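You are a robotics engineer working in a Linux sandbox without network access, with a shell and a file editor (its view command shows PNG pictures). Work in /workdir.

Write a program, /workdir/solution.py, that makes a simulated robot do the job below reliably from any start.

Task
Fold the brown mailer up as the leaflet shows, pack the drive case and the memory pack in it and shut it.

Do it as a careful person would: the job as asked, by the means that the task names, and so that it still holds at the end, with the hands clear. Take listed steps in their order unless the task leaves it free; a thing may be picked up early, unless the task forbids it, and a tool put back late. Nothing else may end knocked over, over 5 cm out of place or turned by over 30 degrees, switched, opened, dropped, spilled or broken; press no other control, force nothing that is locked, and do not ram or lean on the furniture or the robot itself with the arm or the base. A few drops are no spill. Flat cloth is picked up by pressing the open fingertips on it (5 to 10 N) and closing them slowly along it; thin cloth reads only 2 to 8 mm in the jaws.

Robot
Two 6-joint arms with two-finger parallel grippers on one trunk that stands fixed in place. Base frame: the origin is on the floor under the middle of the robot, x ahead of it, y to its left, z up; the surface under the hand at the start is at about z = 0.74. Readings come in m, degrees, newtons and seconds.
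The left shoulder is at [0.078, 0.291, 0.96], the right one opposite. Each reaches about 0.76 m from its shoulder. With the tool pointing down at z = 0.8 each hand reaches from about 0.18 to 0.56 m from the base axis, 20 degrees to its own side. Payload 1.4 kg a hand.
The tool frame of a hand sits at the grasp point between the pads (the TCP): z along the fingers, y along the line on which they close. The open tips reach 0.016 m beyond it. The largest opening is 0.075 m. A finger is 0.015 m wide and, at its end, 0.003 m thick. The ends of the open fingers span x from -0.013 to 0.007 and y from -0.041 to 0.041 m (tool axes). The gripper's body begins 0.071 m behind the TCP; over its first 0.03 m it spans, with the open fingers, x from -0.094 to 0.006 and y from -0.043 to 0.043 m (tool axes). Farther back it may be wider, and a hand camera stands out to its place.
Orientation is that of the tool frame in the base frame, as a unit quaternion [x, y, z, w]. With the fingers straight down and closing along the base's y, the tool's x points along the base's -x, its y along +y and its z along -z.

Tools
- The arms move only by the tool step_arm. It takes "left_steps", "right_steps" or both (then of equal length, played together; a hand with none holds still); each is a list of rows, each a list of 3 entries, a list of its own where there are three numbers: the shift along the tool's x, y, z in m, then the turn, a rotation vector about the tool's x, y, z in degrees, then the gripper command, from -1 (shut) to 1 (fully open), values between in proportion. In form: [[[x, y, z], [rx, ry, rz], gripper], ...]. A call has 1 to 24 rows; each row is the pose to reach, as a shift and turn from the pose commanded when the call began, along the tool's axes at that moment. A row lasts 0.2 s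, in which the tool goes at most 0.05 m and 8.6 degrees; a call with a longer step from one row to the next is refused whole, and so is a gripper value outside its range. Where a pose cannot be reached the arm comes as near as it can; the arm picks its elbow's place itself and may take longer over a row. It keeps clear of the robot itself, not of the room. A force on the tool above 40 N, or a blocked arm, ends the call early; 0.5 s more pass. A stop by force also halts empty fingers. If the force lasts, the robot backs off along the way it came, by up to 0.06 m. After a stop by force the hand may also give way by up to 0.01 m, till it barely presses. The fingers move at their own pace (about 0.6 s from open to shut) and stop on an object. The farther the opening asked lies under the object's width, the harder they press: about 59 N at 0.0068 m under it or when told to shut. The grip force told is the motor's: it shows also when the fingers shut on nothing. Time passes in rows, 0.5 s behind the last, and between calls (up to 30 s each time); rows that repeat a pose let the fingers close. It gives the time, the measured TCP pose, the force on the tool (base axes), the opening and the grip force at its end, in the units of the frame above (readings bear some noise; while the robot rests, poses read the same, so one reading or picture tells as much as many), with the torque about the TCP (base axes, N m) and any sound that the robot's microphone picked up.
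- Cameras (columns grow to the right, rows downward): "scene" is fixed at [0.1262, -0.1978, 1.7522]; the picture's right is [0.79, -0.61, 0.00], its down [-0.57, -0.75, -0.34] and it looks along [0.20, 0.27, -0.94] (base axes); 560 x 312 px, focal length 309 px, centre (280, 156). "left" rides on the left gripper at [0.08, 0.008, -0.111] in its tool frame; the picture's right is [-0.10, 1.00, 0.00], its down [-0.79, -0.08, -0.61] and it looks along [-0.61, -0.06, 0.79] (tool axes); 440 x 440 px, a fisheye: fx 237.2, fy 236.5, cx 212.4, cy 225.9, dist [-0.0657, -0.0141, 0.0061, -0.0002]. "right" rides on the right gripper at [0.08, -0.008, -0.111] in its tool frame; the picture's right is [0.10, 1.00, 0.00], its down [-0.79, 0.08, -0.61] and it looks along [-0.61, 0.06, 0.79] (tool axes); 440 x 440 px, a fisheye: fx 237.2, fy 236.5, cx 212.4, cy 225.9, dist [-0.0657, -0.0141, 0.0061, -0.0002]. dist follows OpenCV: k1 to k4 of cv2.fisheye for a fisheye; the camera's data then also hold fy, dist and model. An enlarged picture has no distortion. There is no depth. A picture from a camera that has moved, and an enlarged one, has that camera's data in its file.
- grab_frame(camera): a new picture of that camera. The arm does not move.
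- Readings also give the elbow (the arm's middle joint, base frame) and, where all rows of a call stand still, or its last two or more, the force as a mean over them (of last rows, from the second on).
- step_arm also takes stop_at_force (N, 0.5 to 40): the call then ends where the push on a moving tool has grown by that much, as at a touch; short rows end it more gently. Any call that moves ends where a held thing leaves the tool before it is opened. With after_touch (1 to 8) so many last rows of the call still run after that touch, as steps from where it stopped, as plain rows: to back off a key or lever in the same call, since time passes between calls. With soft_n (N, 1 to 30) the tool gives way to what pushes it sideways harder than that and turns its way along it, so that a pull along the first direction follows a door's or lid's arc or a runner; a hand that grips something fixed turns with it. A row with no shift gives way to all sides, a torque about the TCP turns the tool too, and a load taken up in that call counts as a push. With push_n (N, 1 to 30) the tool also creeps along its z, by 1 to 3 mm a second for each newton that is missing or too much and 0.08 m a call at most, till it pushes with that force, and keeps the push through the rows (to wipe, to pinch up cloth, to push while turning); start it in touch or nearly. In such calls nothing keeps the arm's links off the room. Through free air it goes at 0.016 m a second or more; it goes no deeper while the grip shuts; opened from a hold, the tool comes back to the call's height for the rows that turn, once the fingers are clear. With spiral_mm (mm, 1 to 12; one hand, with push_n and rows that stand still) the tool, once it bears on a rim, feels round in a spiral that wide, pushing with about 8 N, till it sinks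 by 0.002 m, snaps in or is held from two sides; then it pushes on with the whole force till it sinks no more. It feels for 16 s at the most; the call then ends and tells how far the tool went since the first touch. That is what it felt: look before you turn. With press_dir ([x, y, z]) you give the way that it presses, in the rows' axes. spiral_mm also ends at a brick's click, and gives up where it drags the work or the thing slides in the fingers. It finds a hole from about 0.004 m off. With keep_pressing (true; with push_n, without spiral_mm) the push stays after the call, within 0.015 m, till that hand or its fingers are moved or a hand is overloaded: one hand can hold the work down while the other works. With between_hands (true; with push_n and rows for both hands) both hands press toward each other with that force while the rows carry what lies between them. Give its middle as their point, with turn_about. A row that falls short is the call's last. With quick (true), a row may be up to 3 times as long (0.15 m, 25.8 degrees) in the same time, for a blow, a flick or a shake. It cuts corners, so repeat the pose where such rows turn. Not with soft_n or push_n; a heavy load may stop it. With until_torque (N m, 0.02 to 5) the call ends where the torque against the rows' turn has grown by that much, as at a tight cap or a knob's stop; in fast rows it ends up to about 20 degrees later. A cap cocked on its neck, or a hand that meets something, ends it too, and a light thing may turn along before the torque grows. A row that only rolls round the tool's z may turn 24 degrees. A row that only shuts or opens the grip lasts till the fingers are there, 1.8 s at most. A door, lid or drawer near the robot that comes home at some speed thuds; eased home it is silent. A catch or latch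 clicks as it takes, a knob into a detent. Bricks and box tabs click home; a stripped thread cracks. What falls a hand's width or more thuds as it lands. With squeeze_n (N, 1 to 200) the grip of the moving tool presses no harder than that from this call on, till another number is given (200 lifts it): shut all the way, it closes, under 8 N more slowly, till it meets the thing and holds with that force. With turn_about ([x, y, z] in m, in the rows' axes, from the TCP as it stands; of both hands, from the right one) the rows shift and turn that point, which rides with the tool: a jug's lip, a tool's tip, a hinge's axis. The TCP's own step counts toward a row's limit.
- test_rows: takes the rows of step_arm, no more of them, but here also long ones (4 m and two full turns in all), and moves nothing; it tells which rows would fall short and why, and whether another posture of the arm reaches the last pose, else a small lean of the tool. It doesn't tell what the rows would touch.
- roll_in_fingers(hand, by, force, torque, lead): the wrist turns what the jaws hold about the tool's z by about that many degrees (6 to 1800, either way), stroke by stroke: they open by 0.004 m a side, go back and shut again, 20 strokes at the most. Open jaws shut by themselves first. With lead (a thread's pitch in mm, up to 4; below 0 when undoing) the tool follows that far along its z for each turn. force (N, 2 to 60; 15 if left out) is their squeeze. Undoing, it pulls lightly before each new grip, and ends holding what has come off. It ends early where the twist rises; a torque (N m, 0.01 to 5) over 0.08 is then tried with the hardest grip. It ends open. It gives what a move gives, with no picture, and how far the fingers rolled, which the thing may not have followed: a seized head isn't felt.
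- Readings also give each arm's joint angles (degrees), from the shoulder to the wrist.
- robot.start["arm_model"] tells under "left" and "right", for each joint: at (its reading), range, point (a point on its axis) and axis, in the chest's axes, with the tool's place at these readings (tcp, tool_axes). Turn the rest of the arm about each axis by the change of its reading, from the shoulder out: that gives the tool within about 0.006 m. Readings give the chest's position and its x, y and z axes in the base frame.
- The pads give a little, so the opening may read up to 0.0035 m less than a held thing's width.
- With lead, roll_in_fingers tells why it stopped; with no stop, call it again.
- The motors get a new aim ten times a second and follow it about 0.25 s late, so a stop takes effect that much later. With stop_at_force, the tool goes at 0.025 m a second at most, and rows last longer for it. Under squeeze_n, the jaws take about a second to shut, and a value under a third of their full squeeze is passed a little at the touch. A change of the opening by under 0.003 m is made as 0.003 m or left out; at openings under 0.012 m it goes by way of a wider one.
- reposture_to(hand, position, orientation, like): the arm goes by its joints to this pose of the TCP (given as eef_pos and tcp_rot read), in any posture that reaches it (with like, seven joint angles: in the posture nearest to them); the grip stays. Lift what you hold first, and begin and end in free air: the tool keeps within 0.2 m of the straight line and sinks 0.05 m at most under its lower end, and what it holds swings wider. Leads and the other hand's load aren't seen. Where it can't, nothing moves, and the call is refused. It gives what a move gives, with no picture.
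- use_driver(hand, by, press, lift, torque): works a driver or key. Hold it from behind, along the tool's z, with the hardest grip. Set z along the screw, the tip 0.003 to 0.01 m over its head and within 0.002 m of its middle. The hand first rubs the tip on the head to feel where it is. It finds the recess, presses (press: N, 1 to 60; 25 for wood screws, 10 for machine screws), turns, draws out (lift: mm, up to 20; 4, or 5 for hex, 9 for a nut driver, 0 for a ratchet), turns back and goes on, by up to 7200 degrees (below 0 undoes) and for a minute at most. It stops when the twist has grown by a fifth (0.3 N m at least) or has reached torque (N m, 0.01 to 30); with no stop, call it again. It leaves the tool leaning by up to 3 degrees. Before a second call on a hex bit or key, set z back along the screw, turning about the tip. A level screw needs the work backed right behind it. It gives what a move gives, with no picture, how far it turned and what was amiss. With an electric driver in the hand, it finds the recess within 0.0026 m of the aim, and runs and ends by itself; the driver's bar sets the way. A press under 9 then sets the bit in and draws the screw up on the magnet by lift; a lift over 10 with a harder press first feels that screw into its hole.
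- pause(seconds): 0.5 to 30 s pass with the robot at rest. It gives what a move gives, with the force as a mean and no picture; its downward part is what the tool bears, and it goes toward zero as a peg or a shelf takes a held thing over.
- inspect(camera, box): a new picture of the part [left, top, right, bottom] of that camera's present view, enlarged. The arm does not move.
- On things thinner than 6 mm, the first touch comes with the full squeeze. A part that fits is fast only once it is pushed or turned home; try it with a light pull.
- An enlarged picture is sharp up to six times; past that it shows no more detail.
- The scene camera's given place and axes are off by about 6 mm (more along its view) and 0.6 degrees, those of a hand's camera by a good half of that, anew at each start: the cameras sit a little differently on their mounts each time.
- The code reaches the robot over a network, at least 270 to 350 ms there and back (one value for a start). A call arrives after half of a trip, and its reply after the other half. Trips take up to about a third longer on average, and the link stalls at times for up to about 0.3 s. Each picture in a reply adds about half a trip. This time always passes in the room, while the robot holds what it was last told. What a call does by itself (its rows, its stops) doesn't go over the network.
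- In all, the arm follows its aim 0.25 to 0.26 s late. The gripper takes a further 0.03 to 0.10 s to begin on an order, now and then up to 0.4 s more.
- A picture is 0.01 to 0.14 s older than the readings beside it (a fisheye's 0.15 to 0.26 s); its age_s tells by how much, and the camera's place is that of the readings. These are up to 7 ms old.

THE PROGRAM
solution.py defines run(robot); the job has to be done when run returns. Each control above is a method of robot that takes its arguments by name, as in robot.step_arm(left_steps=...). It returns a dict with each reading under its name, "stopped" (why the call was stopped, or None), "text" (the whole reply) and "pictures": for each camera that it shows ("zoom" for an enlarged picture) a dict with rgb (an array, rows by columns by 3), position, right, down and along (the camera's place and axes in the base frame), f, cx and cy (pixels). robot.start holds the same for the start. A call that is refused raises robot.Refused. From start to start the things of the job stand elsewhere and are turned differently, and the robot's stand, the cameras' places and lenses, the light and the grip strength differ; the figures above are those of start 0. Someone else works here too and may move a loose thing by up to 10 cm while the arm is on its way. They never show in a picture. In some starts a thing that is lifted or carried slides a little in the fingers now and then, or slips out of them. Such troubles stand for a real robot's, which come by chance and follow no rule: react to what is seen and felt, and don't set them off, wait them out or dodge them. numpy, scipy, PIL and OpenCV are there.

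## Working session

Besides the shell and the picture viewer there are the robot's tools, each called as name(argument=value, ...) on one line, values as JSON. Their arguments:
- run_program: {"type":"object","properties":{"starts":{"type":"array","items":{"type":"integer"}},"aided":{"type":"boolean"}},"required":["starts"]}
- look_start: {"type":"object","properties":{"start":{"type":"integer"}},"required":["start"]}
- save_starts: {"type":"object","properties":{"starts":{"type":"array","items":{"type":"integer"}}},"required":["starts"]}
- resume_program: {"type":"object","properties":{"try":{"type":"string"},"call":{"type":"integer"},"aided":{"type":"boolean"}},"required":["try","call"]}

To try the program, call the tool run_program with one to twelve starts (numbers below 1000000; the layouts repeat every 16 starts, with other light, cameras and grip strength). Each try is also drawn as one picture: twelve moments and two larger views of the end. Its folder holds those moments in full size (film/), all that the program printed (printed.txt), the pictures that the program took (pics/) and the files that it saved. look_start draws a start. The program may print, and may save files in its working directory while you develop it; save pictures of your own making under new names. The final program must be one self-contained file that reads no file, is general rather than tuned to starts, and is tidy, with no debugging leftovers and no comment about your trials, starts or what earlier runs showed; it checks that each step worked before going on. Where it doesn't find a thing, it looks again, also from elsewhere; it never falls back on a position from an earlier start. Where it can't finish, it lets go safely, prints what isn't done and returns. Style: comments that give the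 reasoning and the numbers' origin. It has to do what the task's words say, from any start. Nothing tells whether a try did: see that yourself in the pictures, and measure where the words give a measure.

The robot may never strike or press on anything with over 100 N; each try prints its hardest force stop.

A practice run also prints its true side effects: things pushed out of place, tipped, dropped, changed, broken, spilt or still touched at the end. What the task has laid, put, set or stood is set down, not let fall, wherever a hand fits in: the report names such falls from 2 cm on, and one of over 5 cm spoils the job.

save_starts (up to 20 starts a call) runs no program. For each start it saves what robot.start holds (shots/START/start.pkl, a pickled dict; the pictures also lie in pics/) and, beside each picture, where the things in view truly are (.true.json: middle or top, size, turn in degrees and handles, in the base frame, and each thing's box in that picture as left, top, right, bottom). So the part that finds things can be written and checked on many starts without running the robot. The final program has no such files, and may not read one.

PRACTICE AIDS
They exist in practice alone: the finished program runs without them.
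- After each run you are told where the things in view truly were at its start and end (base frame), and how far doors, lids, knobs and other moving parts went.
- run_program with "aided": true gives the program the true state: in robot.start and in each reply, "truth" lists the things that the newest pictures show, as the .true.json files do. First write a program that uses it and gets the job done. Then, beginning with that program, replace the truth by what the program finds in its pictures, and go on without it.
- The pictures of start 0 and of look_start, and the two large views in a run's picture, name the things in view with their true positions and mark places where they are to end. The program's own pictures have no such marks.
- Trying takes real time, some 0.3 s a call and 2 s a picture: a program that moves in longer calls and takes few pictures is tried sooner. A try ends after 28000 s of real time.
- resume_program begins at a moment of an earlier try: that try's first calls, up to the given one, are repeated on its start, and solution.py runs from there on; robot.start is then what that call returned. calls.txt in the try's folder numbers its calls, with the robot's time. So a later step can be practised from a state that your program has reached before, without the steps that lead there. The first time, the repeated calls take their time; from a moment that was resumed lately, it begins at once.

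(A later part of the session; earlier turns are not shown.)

```bash
cd /workdir && cat dev/src/50_rig.py dev/src/55_free.py dev/src/60_calib.py dev/src/70_work.py
```

```text
# ------------------------------------------------------------------ moving

DOWN = np.diag([-1.0, 1.0, -1.0])       # fingers straight down, camera toward the robot
NO_LOAD = np.zeros(3)
OPEN, SHUT = 1.0, -1.0


def grip_for(opening):
    return opening / 37.5 - 1


def hand(tip, heading, lean=0.0, toward=0.0):
    """Tool pose with the fingertips at `tip`.

    The camera looks toward `heading` (degrees about z); the fingers point down, and by `lean`
    degrees toward the direction `toward`.
    """
    R = rot(rot(Z, toward) @ -Y, lean) @ rot(Z, heading) @ DOWN
    return pose(np.asarray(tip, float) - TIP * R[:, 2], R)


def stroke(A, B, speed, turn=6.0):
    """Poses on the straight way from A to B, `speed` mm or `turn` degrees from row to row."""
    mm, deg = apart(A, B)
    n = max(1, int(np.ceil(max(mm / speed, deg / turn))))
    return [blend(A, B, (i + 1) / n) for i in range(n)]


class Rig:
    """Both arms, moved by true poses, and the cameras."""

    def __init__(self, robot):
        self.robot = robot
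        self.left, self.right = self.arms = [Arm(n, robot.start) for n in ("left", "right")]
        self.clicks, self.carrying = 0, False
        self.scene, self.scene_fix = View(robot.start["pictures"]["scene"]), np.eye(4)
        self.take(robot.start)

    def send(self, commands, **options):
        """Play motor commands, {arm: [(angles, grip), ...]}; the shorter list waits at its end."""
        todo, length = dict(commands), max(map(len, commands.values()))
        done = 0
        while done < length:
            rows, origins, counts = self.rows(todo, done, length)
            self.take(self.robot.step_arm(**options, **{
                arm.name + "_steps": [[(D[:3, 3] / 1000).tolist(), (rotvec(D[:3, :3]) / DEG).tolist(), grip]
                                      for D, grip in ((inv(origins[arm]) @ T, g) for T, _, g in part)]
                for arm, part in rows.items()}))
            for arm, part in rows.items():
                arm.sent = arm.ideal_angles(*part[-1][:2], -0.2)[0]
            why = self.reply["stopped"] or ""
            if not why and "out of reach" not in self.reply["text"]:
                done = counts[-1]
                continue
            why = why or re.search(".*out of reach.*", self.reply["text"])[0]
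            print("stopped:", why)  # dbg
            for arm in self.arms:       # a stop makes the measured poses the commanded ones
                todo.setdefault(arm, [(arm.sent, arm.grip)])
                arm.sent = arm.q.copy()
            if "left the tool" not in why or self.carrying:
                for arm in self.arms:
                    arm.aim, arm.goal, arm.load = arm.q.copy(), arm.true_pose(), NO_LOAD
                raise (Slipped if "left the tool" in why else Failed)(why)
            # Card that only brushed both open fingers counts as a held thing: just go on.
            done = ([done] + counts)[int(re.search(r"row (\d+)", why)[1]) - 1]

    @staticmethod
    def rows(commands, first, length):
        """Up to 24 rows within the limits of 50 mm and 8.6 degrees, from command `first` on.

        Also returns the poses they begin from and, for each row, how many commands it completes.
        """
        origins = {arm: arm.chain(arm.sent)[0] for arm in commands}
        rows, counts, last = {arm: [] for arm in commands}, [], dict(origins)
        for i in range(first, min(length, first + 24)):
            now = {arm: c[min(i, len(c) - 1)] for arm, c in commands.items()}
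            ends = {arm: arm.chain(q)[0] for arm, (q, _) in now.items()}
            n = max(len(stroke(last[arm], ends[arm], 48, 8.3)) for arm in now)
            for arm, (q, grip) in now.items():
                rows[arm] += [(blend(last[arm], ends[arm], (k + 1) / n), q, float(grip)) for k in range(n)]
            counts, last = counts + [i] * (n - 1) + [i + 1], ends
        return {arm: part[:24] for arm, part in rows.items()}, origins, counts[:24]

    def take(self, reply):
        self.reply = reply
        heard = re.search(r"heard: .*", reply["text"])
        if heard:
            print(heard[0])  # dbg
            self.clicks += heard[0].count("click")
        for arm in self.arms:
            arm.read(reply)

    def move(self, paths, **options):
        """Take each arm through its waypoints: poses, or (pose, load) or (pose, load, grip)."""
        commands, before = {}, {arm: dict(vars(arm)) for arm in paths}
        for arm, path in paths.items():
            commands[arm] = []
            for point in path:
                T, load, arm.grip = (*point, arm.grip)[:3] if isinstance(point, tuple) \
                    else (point, NO_LOAD, arm.grip)
                q, miss = arm.command_for(T, load)
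                if miss > 5:
                    for other, state in before.items():
                        vars(other).update(state)
                    raise Failed(f"the {arm.name} hand does not reach {T[:3, 3].round()}")
                commands[arm].append((np.clip(q, arm.low, arm.high), arm.grip))
        return self.send(commands, **options)

    def settle(self, *arms, within=0.8):
        """In free air: nudge the joints that stuck short of their aim."""
        for _ in range(3):
            commands = {}
            for arm in arms:
                if np.linalg.norm(arm.tip_error()) > within:
                    short = arm.aim - arm.q
                    way = np.where(np.abs(short) > 0.05 * DEG, np.sign(short), 0)
                    q = np.where(way == 0, arm.sent, np.where(
                        way == arm.way, arm.sent + short, arm.aim + 0.8 * arm.FRICTION * way))
                    arm.way = np.where(way == 0, arm.way, way)
                    arm.aim = arm.angles_for(arm.goal, arm.aim)[0]
                    commands[arm] = [(q, arm.grip)]
            if not commands:
                return
            self.send(commands)

    def look(self, arm):
        """A picture from a hand's camera, with the calibrated pose of that camera."""
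        reply = self.robot.grab_frame(camera=arm.name)
        saw(reply)  # dbg
        view = View(reply["pictures"][arm.name])
        view.arm, view.q = arm, arm.ideal_angles(view.camera @ inv(arm.mount), arm.q, -0.2)[0]
        view.way = np.tanh((arm.sent - view.q) / 0.002)
        T = arm.loaded_pose() if arm.load.any() else arm.true_pose(view.q, view.way)
        view.camera = T @ arm.camera_seat()
        for each in self.arms:
            hide_arm(view, each, T if each is arm else each.true_pose())
        return view

    def overview(self, P=None):
        """A picture from the scene camera, enlarged to what surrounds the points P."""
        if P is None:
            reply = self.robot.grab_frame(camera="scene")
        else:
            uv, size = self.scene.project(P), self.scene.light.shape[::-1]
            low, high = np.clip(uv.min(0) - 22, 0, np.subtract(size, 60)), np.clip(uv.max(0) + 22, 60, size)
            reply = self.robot.inspect(camera="scene", box=[int(c) for c in (*low, *high)])
        saw(reply)  # dbg
        view = View(reply["pictures"]["scene" if P is None else "zoom"])
        view.camera = self.scene_fix @ view.camera
        for arm in self.arms:
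            hide_arm(view, arm, arm.true_pose())
        return view


# ------------------------------------------------------------------ free air

# The hand's shape in the tool frame, from its stated sizes and its own camera's pictures.
# A finger is a blade: straight on the camera's side, sloping to the motor on the other.
FINGER = np.array([(x, y, z) for z in (16, 8, 0, -10, -20, -30, -40, -50, -60, -70)
                   for x, in grid((np.interp(z, (-50, -28, 16), (-94, -48, -5)), 6.5), step=14)
                   for y in (0, np.interp(z, (-62, -45, -16, 16), (30, 21, 8.7, 2.4)))])
HOUSING = [grid((-94, 6), (-48, 48), (-105, -71), step=20),         # the fingers' runners
           grid((-78, -10), (-34, 34), (-160, -105), step=24),      # the motor
           grid((-10, 70), (-8, 8), (-135, -118), step=20),         # the camera's stalk
           grid((70, 100), (-24, 24), (-138, -102), step=18)]       # the camera
# Spheres (middle, radius) that the robot keeps clear of its own stand, as test_rows tells.
GUARDED = np.array([(86, 7, -121, 33), (30, 0, -128, 30), (-34, 0, -60, 85), (-35, 0, -155, 57),
                    (0, -32, 0, 35), (0, 32, 0, 35)], float)


def hand_parts(opening):
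    finger = FINGER + opening / 2 * Y
    return [finger, finger * (1, -1, 1), *HOUSING]


def hand_points(T, opening):
    return apply(T, np.concatenate(hand_parts(opening)))


def forearm_points(arm, q, first=2):
    """Points along the middle of the forearm and the wrist, which are 38 mm thick about it."""
    T, joints, _ = arm.chain(q + arm.bend(q, arm.way, arm.error))
    line = apply(arm.foot(arm.error), [*joints[first:5], apply(T, (-44, 0, -150))])
    return along_edges([line], 25)[0]


def hide_arm(view, arm, T):
    """Mark the part of the picture that the arm, with its hand at T, covers."""
    mask, eye = np.zeros(view.open.shape, np.uint8), view.camera[:3, 3]
    for part in hand_parts(arm.opening):
        P = apply(T, part)
        if np.linalg.norm(P - eye, axis=1).min() > 30 and ((P - eye) @ view.camera[:3, 2]).min() > 0:
            cv2.fillConvexPoly(mask, cv2.convexHull(np.int32(view.project(P))), 1)
    P = forearm_points(arm, arm.q, 1)
    for uv, away in zip(view.project(P), P - eye):
        if away @ view.camera[:3, 2] > 50:
            cv2.circle(mask, tuple(map(int, uv)), int(view.lens["f"] * 50 / np.linalg.norm(away)), 1, -1)
    view.open &= cv2.dilate(mask, np.ones((9, 9))) == 0


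def gap_to_stand(T):
    P = apply(T, GUARDED[:, :3])
    a, b = P[:, 0] - 146, np.abs(P[:, 2] - 824) - 26
    inside = np.minimum(np.maximum(a, b), 0)
    return (np.hypot(np.maximum(a, 0), np.maximum(b, 0)) + inside - GUARDED[:, 3]).min()


def free_way(rig, arm, T, things, held=np.empty((0, 3)), wanted=22.0):
    """Poses that take the arm to T, `wanted` mm clear of the points `things` and of the robot.

    Near an end that is itself closer, the way only must not get any closer than that.
    """
    other = rig.arms[arm is rig.left]
    opening = max(arm.opening, 37.5 * (arm.grip + 1))
    solids = ((cKDTree(things), 0), (cKDTree(hand_points(other.goal, other.opening)), 12),
              (cKDTree(forearm_points(other, other.aim)), 45))

    def gaps(P, q):
        hand, links = np.r_[hand_points(P, opening), apply(P, held)], forearm_points(arm, q)
        near = [min(tree.query(hand, distance_upper_bound=110)[0].min(),
                    tree.query(links, distance_upper_bound=150)[0].min() - 38) - radius
                for tree, radius in solids]
        return np.array([*near, gap_to_stand(P), hand[:, 2].min() - TABLE])

    ends = gaps(arm.goal, arm.aim), gaps(T, arm.angles_for(T, arm.aim)[0])
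    needed, best = np.minimum(*ends) - 4, (-np.inf, None)
    detours = [np.array([back, out * arm.side, up]) for up in (0, 45, 90, 150, 220)
               for out in (0, 70, 150) for back in (0, -70)]
    for detour in sorted(detours, key=np.linalg.norm):
        level = max(arm.goal[2, 3], T[2, 3])
        stops = [shifted(P, detour + (level - P[2, 3]) * Z) for P in (arm.goal, T)]
        stops = [T] if not detour.any() else stops + [T]
        way, start, q = [], arm.goal, arm.aim
        for stop in stops:
            leg, q = swing(arm, start, q, stop)
            way, start = way + leg, stop
        worst = -np.inf if any(miss > 2 for *_, miss in way) else np.inf
        tips = np.array([P[:3, 3] for P, *_ in way])
        from_ends = np.linalg.norm(tips[:, None] - [arm.goal[:3, 3], T[:3, 3]], axis=2).min(1)
        for (P, q, _), mm in zip(way, from_ends):
            if worst < best[0]:
                break
            worst = min(worst, (gaps(P, q) - np.minimum(needed + 0.1 * mm, wanted)).min())
        if best[1] is None or worst > best[0] + 1.5 or worst >= 0:
            best = worst, way
        if worst >= 0:
            break
    print("      way", arm.name, len(best[1]), round(best[0], 1), detour) if best[0] < 0 else None  # dbg
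    return [P for P, *_ in best[1]]


def swing(arm, A, q, B, speed=24):
    """The way from pose A, at angles q, to pose B: the tips go straight, the joints turn evenly.

    Returns (pose, angles, miss) for each row, and the angles at B.
    """
    goal = arm.angles_for(B, q)[0]
    ends = [apply(P, TIP * Z) for P in (A, B)]

    def at(f):
        R = B[:3, :3] if f == 1 else arm.true_pose(q + (goal - q) * f)[:3, :3]
        return pose(ends[0] + (ends[1] - ends[0]) * f - TIP * R[:, 2], R)

    coarse = [at(f) for f in np.linspace(0, 1, 5)]
    n = 4 * max(max(mm / speed, deg / 7.5) for mm, deg in map(apart, coarse, coarse[1:]))
    rows = []
    for f in steps(0, 1, 1 / max(n, 1)):
        rows.append((at(f), *arm.angles_for(at(f), q + (goal - q) * f)))
    return rows, goal


# ------------------------------------------------------------------ calibration

def fly(rig, goals):
    """Take arms straight to poses that lie well above everything on the table."""
    rig.move({arm: [row[0] for row in swing(arm, arm.goal, arm.aim, T, 35)[0]] + [T]
              for arm, T in goals.items()})


def park(rig, *arms):
    fly(rig, {arm: hand((280, 430 * arm.side, 960), 0) for arm in arms})


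def spot_blank(rig):
    """The flat blank's rough place. If the scene camera does not show it well, the hands look."""
    park(rig, *rig.arms)
    place, score = find_blank([rig.overview()])
    for arm in rig.arms:
        if score < 0.55:        # a blank in full view scores 0.7 to 0.8
            fly(rig, {arm: hand((380, 60 * arm.side, 960), -30 * arm.side)})
            place, score = max((place, score), find_blank([rig.look(arm)]), key=lambda found: found[1])
            park(rig, arm)
    require(score > 0.4, "the flat mailer was not found")
    return place


def sight_blank(view, place, widely):
    """The camera's pose in the blank's frame, its information, and the edge points that agree."""
    guess = inv(on_table(*place)) @ view.camera
    tilts = [(0, 0), (4, 0), (-4, 0), (0, 4), (0, -4)] if widely else [(0, 0)]
    return max((camera_from_blank(view, guess @ twist(np.array([0, 0, 0, a, b, 0]) * DEG))
                for a, b in tilts), key=lambda fit: fit[2])


def calibrate(rig, place):
    """Picture the flat blank from several postures of each arm and fit the arms' errors.

    Returns the blank's place and the pictures, with their cameras' poses set right.
    """
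    sights, seats, views = [], {}, []
    middle, spread = apply(on_table(*place), (60, 0, 0)), np.array([12, 12, 1.])
    for arm in rig.arms:
        s, own = arm.side, []
        # (x and y from the blank's middle, height, heading, lean, toward), as for the left arm
        for dx, dy, z, heading, lean, toward in (
                (-90, 120, 130, -50, 0, 0), (-120, 20, 70, -10, 25, 0), (-60, 150, 60, -110, 35, -90),
                (20, 100, 90, -150, 10, -120), (-20, 30, 70, -70, 20, -30), (-130, -40, 70, 30, 30, -40),
                (-80, 80, 100, 10, 20, -100)):
            # Where the blank lies too near or too far, the posture moves toward the table's middle.
            poses = [hand(middle + f * ((430, 30 * s, TABLE) - middle) + (dx, s * dy, z + 20 * f),
                          s * heading, lean, s * toward) for f in (0, 0.3, 0.6, 1)]
            poses = [T for T in poses if arm.angles_for(T, arm.aim)[1] < 1 and gap_to_stand(T) > 15]
            if not poses:
                print("skip", arm.name, dx, dy)  # dbg
                continue
            fly(rig, {arm: poses[0]})
            view = rig.look(arm)
            camera, info, count = sight_blank(view, place, not own)
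            print(arm.name[0], count, end=' ')  # dbg
            if count > 100:
                own.append(view)
                sights.append((arm, view.q, view.way, camera, info))
                if len(own) == 1:
                    place = fit_arms(rig.arms, sights, seats, place, spread)[0]
        park(rig, arm)
        require(len(own) >= 4, "the hand's camera did not find the flat mailer")
        seats[arm] = seat_from_fingers(arm, own)
        views += own
    place, misfit = fit_arms(rig.arms, sights, seats, place, spread)
    print("calibration", place, misfit.reshape(-1, 6).std(0), np.abs(misfit).max().round(1))  # dbg
    for arm in rig.arms:
        arm.goal = arm.true_pose(arm.aim)
    for view in views:
        view.camera = view.arm.true_pose(view.q, view.way) @ view.arm.camera_seat()
    return place, views


def survey(rig):
    """Find the blank, calibrate arms and cameras on it, and map the table."""
    for _ in range(3):
        rough = spot_blank(rig)
        try:
            place, views = calibrate(rig, rough)
            # Had someone moved the blank meanwhile, the pictures would not belong together.
            moved = spot_blank(rig) - rough
            require(np.hypot(*moved[:2]) < 7 and abs(wrap(moved[2])) < 5, "the mailer was moved")
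            scene = rig.overview(Mailer(rough).points())
            camera, _, count = sight_blank(scene, rough, False)
            if count > 100:
                rig.scene_fix = on_table(*place) @ camera @ inv(scene.camera)
            else:
                rig.scene_fix = on_table(*place) @ inv(on_table(*rough))
            print('scene', count, gap(scene.camera, rig.scene_fix @ scene.camera) / np.r_[1, 1, 1, [DEG] * 3])  # dbg
            views.append(rig.overview())
            return Mailer(place), Table(views, on_table(*place)), views
        except Failed as why:
            print(f"Calibrating again: {why}.")
            for arm in rig.arms:
                arm.error = Arm.USUAL.copy()
                arm.goal = arm.true_pose(arm.aim)
    raise Failed("the arms could not be calibrated on the flat mailer")


# ------------------------------------------------------------------ what all steps share

BENCH = (420, 0, 0)     # where the mailer is worked on once its walls stand: in both arms' reach


class Work:
    """The robot at the mailer. Figures are for the left side (1) and mirrored for the right (-1)."""

    def __init__(self, rig, box, table, items):
        self.rig, self.box, self.table, self.items = rig, box, table, items
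        self.arm = {1: rig.left, -1: rig.right}
        self.holder = self.in_hand = None

    def way(self, side, v):
        """A direction given in the mailer's frame, in the base frame."""
        return self.box.frame[:3, :3] @ np.multiply(v, (1, side, 1))

    def things(self, but=None):
        """Points on all that the hands must keep off."""
        return np.concatenate([self.box.points(), self.table.points] + [
            item.points() for item in self.items if item.place is not None and item is not but])

    def reach(self, side, T, grip=None):
        """The way to T through free air."""
        arm = self.arm[side]
        arm.grip = arm.grip if grip is None else grip
        return free_way(self.rig, arm, T, self.things())

    def go(self, side, T, grip=None):
        self.rig.move({self.arm[side]: self.reach(side, T, grip) + [T]})

    def stand_by(self, side):
        """Go beside the mailer, out of the other hand's way and with the camera on the work."""
        self.go(side, Mailer(BENCH).hand(side, (0, 230, 110), -60, 20, -90))

    def rise(self, side, by):
        arm = self.arm[side]
        self.rig.move({arm: [(arm.goal, arm.load / 2), arm.goal] + stroke(arm.goal, shifted(arm.goal, by * Z), 20)})

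    def come_down(self, side, T, force, grip):
        """Bring the fingertips down to T from above and press there."""
        over = shifted(T, 30 * Z)
        self.rig.move({self.arm[side]: self.reach(side, over, grip) + [over] + stroke(over, T, 7)
                       + [(T, -f * Z) for f in steps(0, force, 6)]})

    def hold_floor(self, side, spot, heading, lean, toward, force):
        self.come_down(side, self.box.hand(side, (*spot, THICK), heading, lean, toward), force, SHUT)

    def press(self, side, force):
        arm = self.arm[side]
        self.rig.move({arm: [(arm.goal, (arm.load[2] - force) / 2 * Z), (arm.goal, -force * Z)]})

    def dwell(self, seconds):
        """Hold still: a crease takes its set, 0.6 of the angle held, within a few seconds."""
        self.rig.take(self.rig.robot.pause(seconds=seconds))

    def look(self, expected=None):
        """Measure where the mailer is, and the folds named in `expected`, which gives their likely angles."""
        rig, box = self.rig, self.box
        self.track()
        box.fold.update(expected or {})
        views = [rig.overview(box.points())] + [rig.look(arm) for arm in rig.arms]
        fit_mailer(box, views, list(expected or {}))
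        if self.holder:
            self.in_hand = inv(self.holder.loaded_pose()) @ box.frame

    def pinched(self, side, what):
        """Check that the shut hand has one thickness of card in it."""
        require(0.8 < self.arm[side].opening < 5, f"the fingers missed {what}")

    def hold(self, side):
        """From now on the mailer goes with this hand, which is shut on it."""
        arm = self.arm[side]
        arm.goal = arm.loaded_pose()
        self.holder, self.in_hand = arm, inv(arm.goal) @ self.box.frame

    def track(self):
        """Take the mailer's place from the hand that holds it."""
        if self.holder:
            T = self.holder.loaded_pose()
            yaw, grip = place_of(T @ self.in_hand)[2], inv(self.in_hand)[:3, 3]
            self.box.place = np.r_[(T[:3, 3] - rot(Z, yaw) @ grip)[:2], yaw]

    def carry(self, place):
        """Slide the held mailer to `place`."""
        self.rig.move({self.holder: [F @ inv(self.in_hand)
                                     for F in stroke(self.box.frame, on_table(*place), 10, 3)]})
        self.track()

    def let_go(self, side, by):
        """Take the load off, or the hand would jump; then open and draw back along the fingers."""
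        arm = self.arm[side]
        self.rig.move({arm: [(arm.goal, arm.load / 2), arm.goal] + [(arm.goal, NO_LOAD, grip_for(24))] * 3
                       + stroke(arm.goal, arm.goal @ pose(-by * Z), 15)})
        if self.holder is arm:
            self.holder = None

    def tipped(self, corner, sideways, forward):
        """The motion that tips the lying mailer up about a corner: left side and lid go up."""
        M, R = self.box.frame, rot(-Y, forward) @ rot(X, sideways)
        return M @ pose(corner - R @ corner, R) @ inv(M)

    def against(self, T, force):
        """The holding hand's waypoint that takes up a force of the other hand's tips at T."""
        arm, level = self.holder, force * (1, 1, 0)
        lever = (apply(T, TIP * Z) - apply(arm.goal, TIP * Z)) / 1000
        return arm.goal, np.r_[arm.load[2] * Z - 0.7 * level, -0.7 * cross(lever, level) * Z]

    def push(self, arm, path):
        """Move through (pose, force, grip) waypoints while the holding hand braces."""
        paths = {arm: path}
        if self.holder:
            paths[self.holder] = [self.against(T, force) for T, force, _ in path]
        self.rig.move(paths)
        self.track()
```

```bash
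cd /workdir && cat dev/src/72_walls.py dev/src/74_sides.py
```

```text
# ------------------------------------------------------------------ front and back wall

class Walls(Work):
    """Leaflet, step 2.

    Flat card offers nothing to take hold of. So one pad first bends a side up by its edge; the
    hand tips the blank by that side, and a finger of the other hand goes under the lid.
    """
    RIDGE = 160.0                           # where a side's inner wall bends away from the outer one
    PAD = np.array([0, 38.1, TIP])          # the end of a pad of the open hand
    MIDDLE = pose((50, 0, 0))               # the middle of the flat blank
    FRONT_SPOT = (-76, 62)                  # where the flat front wall is held down

    def flat_place(self):
        """Where to lay the blank: its front wall on the table, its flap clear of the leaflet.

        Near the robot it is turned more, which keeps the left hand off the robot's stand.
        """
        def room(place):
            F, table = on_table(*place), self.table
            return min(table.at(table.inside, apply(F, (*self.FRONT_SPOT, 0)))[0] - 18,
                       table.at(table.leaflet, apply(F, RIM[0])).min() - 12, 8) - 0.05 * abs(place[0] - 380)

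        return max(((x, 0, np.interp(x, (325, 365), (-32, -15))) for x in range(325, 435, 5)), key=room)

    def creased_place(self):
        """With the lid off the table, there is room to come at the front wall from outside."""
        x = self.flat_place()[0]
        return max(x, 368), 0, np.interp(x, (330, 375), (-22, -12))

    def drag_frames(self, goal):
        """The blank's frames on its way to `goal`; it has come to its place before it has turned."""
        A, B = self.box.frame @ self.MIDDLE, on_table(*goal) @ self.MIDDLE
        mm, deg = apart(A, B)
        n = int(max(mm / 8, 1) * max(1, deg / 50) + deg / 3)
        return [pose(blend(A, B, min(1, f * max(1, deg / 50)))[:3, 3], blend(A, B, f)[:3, :3]) @ inv(self.MIDDLE)
                for f in np.linspace(0, 1, n + 1)]

    def drag(self, goal):
        """Slide the blank toward `goal` under a fingertip of each hand, by 50 degrees at most."""
        frames = [F for F in self.drag_frames(goal) if apart(F, self.box.frame)[1] < 51]
        across = frames[len(frames) // 2][1, :3]        # the base's y, halfway, in the blank's axes
        paths = {}
        for side, arm in self.arm.items():
            tips = [apply(F, 85 * side * across + THICK * Z) for F in frames]
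            poses = [hand(tip, -20 * side, 18, np.interp(tip[0], (300, 480), (-90, -45)) * side) for tip in tips]
            over, end = shifted(poses[0], 30 * Z), poses[-1]
            self.go(side, over, SHUT)
            path = [(T, 3 * unit(b - a + 1e-9) - 6 * Z) for T, a, b in zip(poses[1:], tips, tips[1:])]
            paths[arm] = (stroke(over, poses[0], 7) + [(poses[0], -6 * Z)] * 2 + path
                          + [path[-1], (end, -3 * Z), end] + stroke(end, shifted(end, 80 * Z), 20))
        self.rig.move(paths)
        self.box.place = place_of(frames[-1])

    def slide(self, goal, within):
        for _ in range(7):
            mm, deg = apart(self.box.frame, on_table(*goal))
            if mm < within and deg < within / 2.5:
                return
            self.drag(goal)
            self.look()
        raise Failed("the mailer could not be slid into place")

    def open_side(self, side, push=7.0, top=90):
        """Bend a flat side's inner wall up by the friction of one pad on its edge."""
        rig, arm = self.rig, self.arm[side]

        def at(deg, extra=0.0):
            v, z = polar(59.8 + extra, deg)
            return self.box.hand(side, (0, self.RIDGE + v, z), 0, 5, -90, self.PAD)

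        def load(deg, radial, lift):
            return self.way(side, rot(X, deg) @ (0, -radial, lift))

        self.come_down(side, at(0, 7), 2.5, OPEN)
        path = [(T, -2.5 * Z) for T in stroke(arm.goal, at(0), 3)]
        path += [(at(0), load(0, f, -2.5)) for f in steps(0, push, 1.5)]
        path += [(at(a), load(a, push, min(2, 0.5 + a / 15))) for a in steps(0, top, 5)]
        rig.move({arm: path})
        note(self, arm, 'top', self.PAD)  # dbg
        # Go back with the card as it springs, so that the pad does not slip off under load.
        back = top - 45
        path = [(at(a), load(a, push, 0)) for a in steps(top, back, 9)]
        path += [(at(back), load(back, f, 0)) for f in steps(push, 0, 2.5)]
        rig.move({arm: path + [at(back, e) for e in (8, 20, 35)]})

    def pinch_side(self, side, depth=32, lean=42):
        """Take a side's bent-up inner wall by its faces."""
        box = self.box
        bent = box.fold["top", side] + box.fold["inner", side]
        v, z = polar(62 - depth, max(bent, 90 - lean))
        T = box.hand(side, (0, self.RIDGE + v, z + 1), 0, lean, -90)
        before = shifted(T, self.way(side, (0, *polar(depth + 15, bent))) + (polar(62 - depth, bent)[1] - z) * Z)
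        self.rig.move({self.arm[side]: self.reach(side, before, grip_for(26)) + stroke(before, T, 10)
                       + [(T, NO_LOAD, SHUT)] * 5})
        self.pinched(side, "the side wall")

    def lid_finger(self, deg, r, hinge=54):
        """The right hand's shut fingers behind the lid, which stands at `deg` to the table."""
        u, z = polar(r, deg)
        du, dz = polar(7, deg - 90)
        toward, lean = np.interp(deg, (0, 100), (-75, -98)), np.interp(deg, (60, 110), (78, 60))
        return self.box.hand(-1, (hinge + u + du, 47, z + dz), toward + 90, lean, toward)

    def get_under_lid(self):
        """Tip the blank by its left side, and let it down again on the right hand's fingers."""
        rig, left, right = self.rig, self.rig.left, self.rig.right
        flat = left.goal
        high = self.tipped(np.array([-48, -220, 0]), 9.5, 15) @ flat
        rested = self.tipped(np.array([-115, 0, 0]), 0, 10) @ flat
        under = self.lid_finger(11, 289, -54)
        beside = shifted(under, self.way(-1, (0, 50, 0)))
        self.go(-1, shifted(beside, self.way(-1, (0, 30, 50))), SHUT)
        rig.move({left: stroke(flat, high, 12)})
        rig.move({right: stroke(right.goal, beside, 20) + stroke(beside, under, 12)})
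        rig.move({left: stroke(high, rested, 8)})
        self.let_go(1, 45)
        self.rise(1, 50)

    def crease_front(self, top=80):
        """Hold the front wall down and raise all the rest, which breaks the front crease."""
        rig, left, right = self.rig, self.rig.left, self.rig.right
        self.hold_floor(1, self.FRONT_SPOT, -88, 28, -55, 20)
        rig.move({right: [self.lid_finger(a, 289, -54) for a in steps(10, top, 4)]})
        self.dwell(4)
        note(self, right, top)  # dbg
        rig.move({right: [self.lid_finger(a, 289, -54) for a in steps(top, 12, 6)]})
        # The wall springs up under the finger, which goes with it and then off its edge.
        T = left.goal
        path = [(T, -f * Z) for f in (15, 11, 7, 4)]
        for a in steps(0, 45, 7):
            u, z = polar(22, a)
            path.append((shifted(T, self.way(1, (22 - u, 0, z))), -3 * (1 - a / 45) * Z))
        rig.move({left: path + stroke(path[-1][0], shifted(path[-1][0], self.way(1, (10, 0, 50))), 15)})

    def crease_back(self, top=65):
        """Hold the floor down and raise the lid, which breaks the back crease."""
        rig, right = self.rig, self.rig.right
        self.hold_floor(1, (-10, 0), -90, 25, -80, 16)
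        rig.move({right: [self.lid_finger(a, 181) for a in steps(19, top, 4)]})
        self.dwell(3)
        note(self, right, top)  # dbg
        rig.move({right: [self.lid_finger(a, 181) for a in steps(top, top - 42, 6)]})
        rig.move({right: stroke(right.goal, shifted(right.goal, self.way(-1, (15, 75, 0))), 15)})

    def force_on(self, arm, T, way, first, most, travel):
        """Press harder along `way` till the fingertips have got `travel` mm on; then ease off."""
        start, force = arm.tip(), first
        while force < most and (arm.tip() - start) @ way < travel:
            force += 1
            self.rig.move({arm: [(T, force * way)] * 2})
        note(self, arm, f'force {force} {(arm.tip() - start) @ way:.1f}')  # dbg
        self.rig.move({arm: [(T, (force - 1) * way)]})
        return force - 1

    def front_finger(self, deg, r=47):
        """The left hand's shut fingers against the outside of the front wall."""
        u, z = polar(r, deg)
        du, dz = polar(3, deg - 90)
        return self.box.hand(1, (-54 - u - du, 55, z + dz), -90, 35, np.interp(deg, (50, 110), (-50, -85)))

    def overfold_front(self, extra):
        """Fold the front wall till its ears meet the sides, at 138 degrees, and `extra` degrees on."""
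        rig, left = self.rig, self.rig.left
        now, top = self.box.fold["front"], 138

        def push(a, f):
            return self.front_finger(a), self.way(1, rot(Y, a) @ (0, 0, f))

        start = max(now - 24, 14)
        before = shifted(self.front_finger(start), self.way(1, (-22, 5, 0)))
        rig.move({left: self.reach(1, before, SHUT) + stroke(before, self.front_finger(start), 8)})
        rig.move({left: [push(a, min(4.5, (a - now + 12) / 10)) for a in steps(start, top, 7)]
                  + [push(top, f) for f in (5.5, 6.5, 6.5)]})
        note(self, left, top)  # dbg
        force = self.force_on(left, *push(top, 1), 6.5, 18, extra * 47 * DEG)
        self.dwell(8)
        note(self, left, 'dwelt')  # dbg
        rig.move({left: [push(top, f) for f in steps(force, 3, 3)] + [push(a, 0) for a in steps(top, 62, 10)]})
        self.rise(1, 30)

    def back_finger(self, deg):
        return self.lid_finger(deg, np.interp(deg, (90, 135), (181, 70)))

    def overfold_back(self, extra):
        """The same for the back wall; the finger slides down the lid, whose own crease must not give."""
        rig, right = self.rig, self.rig.right
        now, top = min(self.box.fold["back"], 85), 138

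        def push(a, f):
            return self.back_finger(a), self.way(1, rot(-Y, a * 1.1) @ (0, 0, f))

        first = self.back_finger(now - 9)
        beside = shifted(first, self.way(-1, (0, 70, 0)))
        rig.move({right: self.reach(-1, beside, SHUT) + stroke(beside, first, 15)})
        rig.move({right: [push(a, np.interp(a, (now, 90, 135), (0, 1.3, 3.3)))
                          for a in (*steps(now - 9, 90, 5), *steps(90, top, 3))] + [push(top, 4.5)] * 2})
        note(self, right, top)  # dbg
        force = self.force_on(right, *push(top, 1), 4.5, 14, extra * 70 * DEG)
        self.dwell(8)
        note(self, right, 'dwelt')  # dbg
        rig.move({right: [push(top, f) for f in steps(force, 1, 3)] + [push(a, 0) for a in steps(top, 72, 5)]})
        rig.move({right: stroke(right.goal, shifted(right.goal, self.way(-1, (10, 110, 0))), 20)})

    def run(self):
        box = self.box
        self.slide(self.flat_place(), 8)
        self.stand_by(1)
        self.hold_floor(-1, (8, 15), -20, 20, -80, 20)
        self.look()
        self.open_side(1)
        box.fold["top", 1] = 6
        self.look({("inner", 1): 27})
        require(box.fold["inner", 1] > 12, "the side did not come up")
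        self.pinch_side(1)
        self.rise(-1, 60)
        self.get_under_lid()
        box.pivot = -115
        self.look({"floor": 10, ("inner", 1): 27})
        require(box.fold["floor"] > 5, "the finger did not get under the lid")
        self.crease_front()
        box.pivot = -54
        self.look({"floor": 12, "front": 40})
        require(box.fold["front"] > 18, "the front crease did not give")
        self.crease_back()
        box.fold.update(floor=0, back=30)
        self.stand_by(-1)
        self.rise(1, 70)
        self.look({"front": 32, "back": 28})
        require(box.fold["back"] > 15, "the back crease did not give")
        self.slide(self.creased_place(), 14)
        self.go(1, box.hand(1, (-90, 140, 100), -80, 30, -70))
        keep(self, 'creased')  # dbg
        self.hold_floor(-1, (20, 15), -30, 30, -90, 24)
        self.look({"front": 32})
        self.overfold_front(9)
        self.look({"front": 86, ("front ear", 1): -10, ("front ear", -1): -10})
        self.rise(-1, 30)
        self.go(-1, box.hand(-1, (60, 190, 130), 0, 50, -90))
        self.hold_floor(1, (0, 145), 0, 32, -73, 24)
        self.look({"back": 28})
        self.overfold_back(9)
        self.rise(1, 70)
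        self.look({"front": 86, "back": 86, ("back ear", 1): -10, ("back ear", -1): -10})
        require(min(box.fold["front"], box.fold["back"]) > 80, "a wall does not stand")


# ------------------------------------------------------------------ ears and side walls

class Sides(Work):
    """Leaflet, steps 3 to 5, first on the left and then on the right."""

    def pinch_front(self, side):
        """Take the standing front wall from above; that holds the mailer and keeps the wall up."""
        T = self.box.hand(side, (-54.5, 57, 40), -90, 31, -90)
        over = T @ pose(-60 * Z)
        self.rig.move({self.arm[side]: self.reach(side, over, grip_for(56)) + [over] + stroke(over, T, 12)
                       + [(T, NO_LOAD, SHUT)] * 6})
        self.pinched(side, "the front wall")

    def ear_finger(self, wall, side, deg, clear=0.0):
        """Shut fingers against the outside of an ear that is folded by `deg`."""
        ear, along = (wall + " ear", side), np.interp(deg, (85, 125), (126, 133))
        spot = (-82 if wall == "front" else 69, side * along, -4 - clear)
        at = apply(self.box.panel_poses({ear: deg}, np.eye(4))[ear], spot) * (1, side, 1)
        if wall == "front":
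            return self.box.hand(side, at, -85, 46, -80)
        return self.box.hand(side, at, np.interp(deg, (0, 118, 146), (-12, 32, 46)), 50,
                             np.interp(deg, (0, 118, 146), (-100, -56, -42)))

    def fold_ear(self, wall, side, top):
        rig, arm = self.rig, self.arm[side]
        now = self.box.fold[wall + " ear", side]

        def push(deg):
            T, ahead = (self.ear_finger(wall, side, deg, c) for c in (0, -1))
            return T, 1.6 * (ahead - T)[:3, 3]

        first = self.ear_finger(wall, side, now, 14)
        before = shifted(first, self.way(side, (0, 45, 35)))
        rig.move({arm: self.reach(side, before, SHUT) + stroke(before, first, 15)})
        rig.move({arm: [push(a) for a in steps(now, top, 8)] + [push(top)]})
        self.dwell(5)
        note(self, arm, 'dwelt')  # dbg
        path = [self.ear_finger(wall, side, a) for a in steps(top, 75, 12)]
        rig.move({arm: path + stroke(path[-1], shifted(path[-1], self.way(side, (0, 65, 55))), 20)})

    def nudge_lid(self, side):
        """Push the lid upright by a wing, so that the back wall stands as steep as it can."""
        beside, behind, ahead = (self.box.hand(side, (u, v, 122), 0, 55, -90)
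                                 for u, v in ((105, 165), (105, 108), (48, 108)))
        back = blend(ahead, behind, 0.6)
        self.rig.move({self.arm[side]: self.reach(side, beside, SHUT) + stroke(beside, behind, 20)
                       + stroke(behind, ahead, 8) + stroke(ahead, back, 6) + stroke(back, beside, 20)})

    def side_hand(self, side, v, z, opening, lean):
        """Fingers across a side wall, the end of the outer one's pad at (v, z)."""
        T = self.box.hand(side, (-22, v, z), 0, lean, -90, (0, opening / 2, TIP))
        tip = apply(T, (0, side * opening / 2, TIP))
        R = rot(self.way(1, -Y), np.interp(v, (105, 145), (18, 0)))     # keeps the motor off the lid
        return pose(tip - R @ tip, R) @ T

    def side_rows(self, side, rows):
        """Waypoints from rows of (v, z, opening, lean, push along v, push along z)."""
        return [(self.side_hand(side, *row[:4]), self.way(side, (0, *row[4:])), grip_for(row[2]))
                for row in rows]

    def get_under_side(self, side):
        """Slide the shut fingers along the table till they are under the outer wall."""
        first = self.side_hand(side, 238, 6, 0, 50)
        over = shifted(first, 60 * Z)
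        self.rig.move({self.arm[side]: self.reach(side, over, SHUT) + stroke(over, first, 15) + self.side_rows(
            side, [(v, 6, 0, 50, np.interp(v, (150, 180), (-2, 0)), 0) for v in steps(238, 150, 11)])})

    def raise_side(self, side):
        """Push the outer wall upright."""
        rows = []
        for a in steps(8, 92, 7):
            (v, z), (dv, dz) = polar(53, a), polar(1, a + 90)
            rows.append((93 + v - 4 * dv, 1.4 + z - 4 * dz, 0, 53, 2.5 * dv, 2.5 * dz))
        self.rig.move({self.arm[side]: self.side_rows(side, rows)})
        self.dwell(3)

    def roll_side(self, side):
        """One finger rolls the inner wall over the ears and down while the other keeps the outer up."""
        rig, arm = self.rig, self.arm[side]

        def by_inner(v, z, opening, lean, *push):
            dv, dz = polar(opening, -lean)
            return (v + dv, z + dz, opening, lean, *push)

        rig.move({arm: self.side_rows(side, [by_inner(96, z, opening, 55, -2, 1.3) for z, opening in (
            (60, 6), (68, 14), (75, 20), (81, 25), (86, 29), (86, 29))])})
        over = []
        for a in steps(84, 215, 8):     # close to the ridge, so that both of its creases give
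            (v, z), lean = polar(23, a), np.interp(a, (140, 215), (55, 0))
            opening = 29 if a < 150 else (0.5 - v) / np.cos(lean * DEG)
            dv, dz = polar(np.interp(a, (84, 110), (3, 6.5)), a + 90)
            over.append(by_inner(93 + v, 62.6 + z, opening, lean, min(dv, -1), dz))
        for i in range(0, len(over), 4):
            rig.move({arm: self.side_rows(side, over[i:i + 4])})
            note(self, arm, i, (0, -side * arm.opening / 2, TIP))  # dbg
        deep = self.side_hand(side, 95, 17, 32, 0)
        rig.move({arm: [(T, NO_LOAD, grip_for(32)) for T in stroke(arm.goal, deep, 6)]})
        note(self, arm, 'deep', (0, side * arm.opening / 2, TIP))  # dbg
        rig.move({arm: [(self.side_hand(side, 95, 17, g, 0), NO_LOAD, SHUT) for g in (24, 15, 9, 9, 9)]})
        note(self, arm, f'shut {arm.opening}')  # dbg
        require(7 < arm.opening < 10.5, "the side wall did not close round the ears")   # three layers

    def click_tabs(self, side):
        """Push the inner wall down in a loosened grip, and rock it till its tabs find their slots."""
        rig, arm, heard = self.rig, self.arm[side], self.rig.clicks

        def rocked(deg, torque, force):
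            T = self.side_hand(side, 95 + 0.8 * deg, 17, 9 + 0.8 * deg, -deg)
            return T, np.r_[-force * Z, torque * side * self.way(1, X)]

        rig.move({arm: [rocked(0, 0, f) for f in (0, 0, 5, 10, 15, 20)]}, squeeze_n=18)
        for deg, torque in ((1, 0.5), (2, 0.9), (4, 1.0), (6, 1.0), (9, 1.0)):
            rig.move({arm: [rocked(deg, torque, 20)] * 2})
            note(self, arm, deg)  # dbg
            if rig.clicks > heard:
                break
        rig.move({arm: [rocked(0, torque * f, 20 * f) for f in (0.7, 0.4, 0, 0)]})
        rig.move({arm: [arm.goal] * 2}, squeeze_n=200)
        return rig.clicks > heard

    def ears(self, side):
        for wall, top in (("back", 146), ("front", 134)):
            self.fold_ear(wall, side, top)
            self.look({(wall + " ear", side): 83, "back": 86})

    def close(self, side):
        heard = self.rig.clicks
        self.raise_side(side)
        self.look({("outer", side): 90, ("inner", side): 20})
        self.roll_side(side)
        self.click_tabs(side)
        require(self.rig.clicks > heard, "the tabs did not click")
        self.box.fold.update({("outer", side): 90, ("top", side): 81, ("inner", side): 99})

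    def run(self):
        rig, left = self.rig, self.rig.left
        self.stand_by(1)
        self.pinch_front(-1)
        self.look({"front": 90})
        self.hold(-1)
        self.carry(BENCH)
        self.press(-1, 14)
        self.look({"front": 90, "back": 86, ("back ear", 1): -10, ("front ear", 1): -10})
        self.ears(1)
        self.nudge_lid(1)
        self.look({"back": 86, ("inner", 1): 27})
        keep(self, 'ears')  # dbg
        self.get_under_side(1)
        self.close(1)
        self.let_go(-1, 70)
        self.look({"front": 90, "back": 90})
        self.hold(1)
        self.carry(BENCH)
        self.press(1, 10)
        self.look({("back ear", -1): -10, ("front ear", -1): -10})
        keep(self, 'left')  # dbg
        self.ears(-1)
        # The right side lies flat, so the mailer is tipped to let the finger under it.
        flat = left.goal
        high = self.tipped(np.array([0, 94, 0]), -12, 0) @ flat
        rig.move({left: [flat] + stroke(flat, high, 12, 3)})
        self.get_under_side(-1)
        rig.move({left: stroke(high, flat, 12, 2)})
        self.press(1, 12)
        self.look({("outer", -1): 8})
        self.close(-1)
        self.let_go(1, 70)
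        self.look()
        self.hold(-1)
        self.carry(BENCH)
        self.let_go(-1, 70)
```

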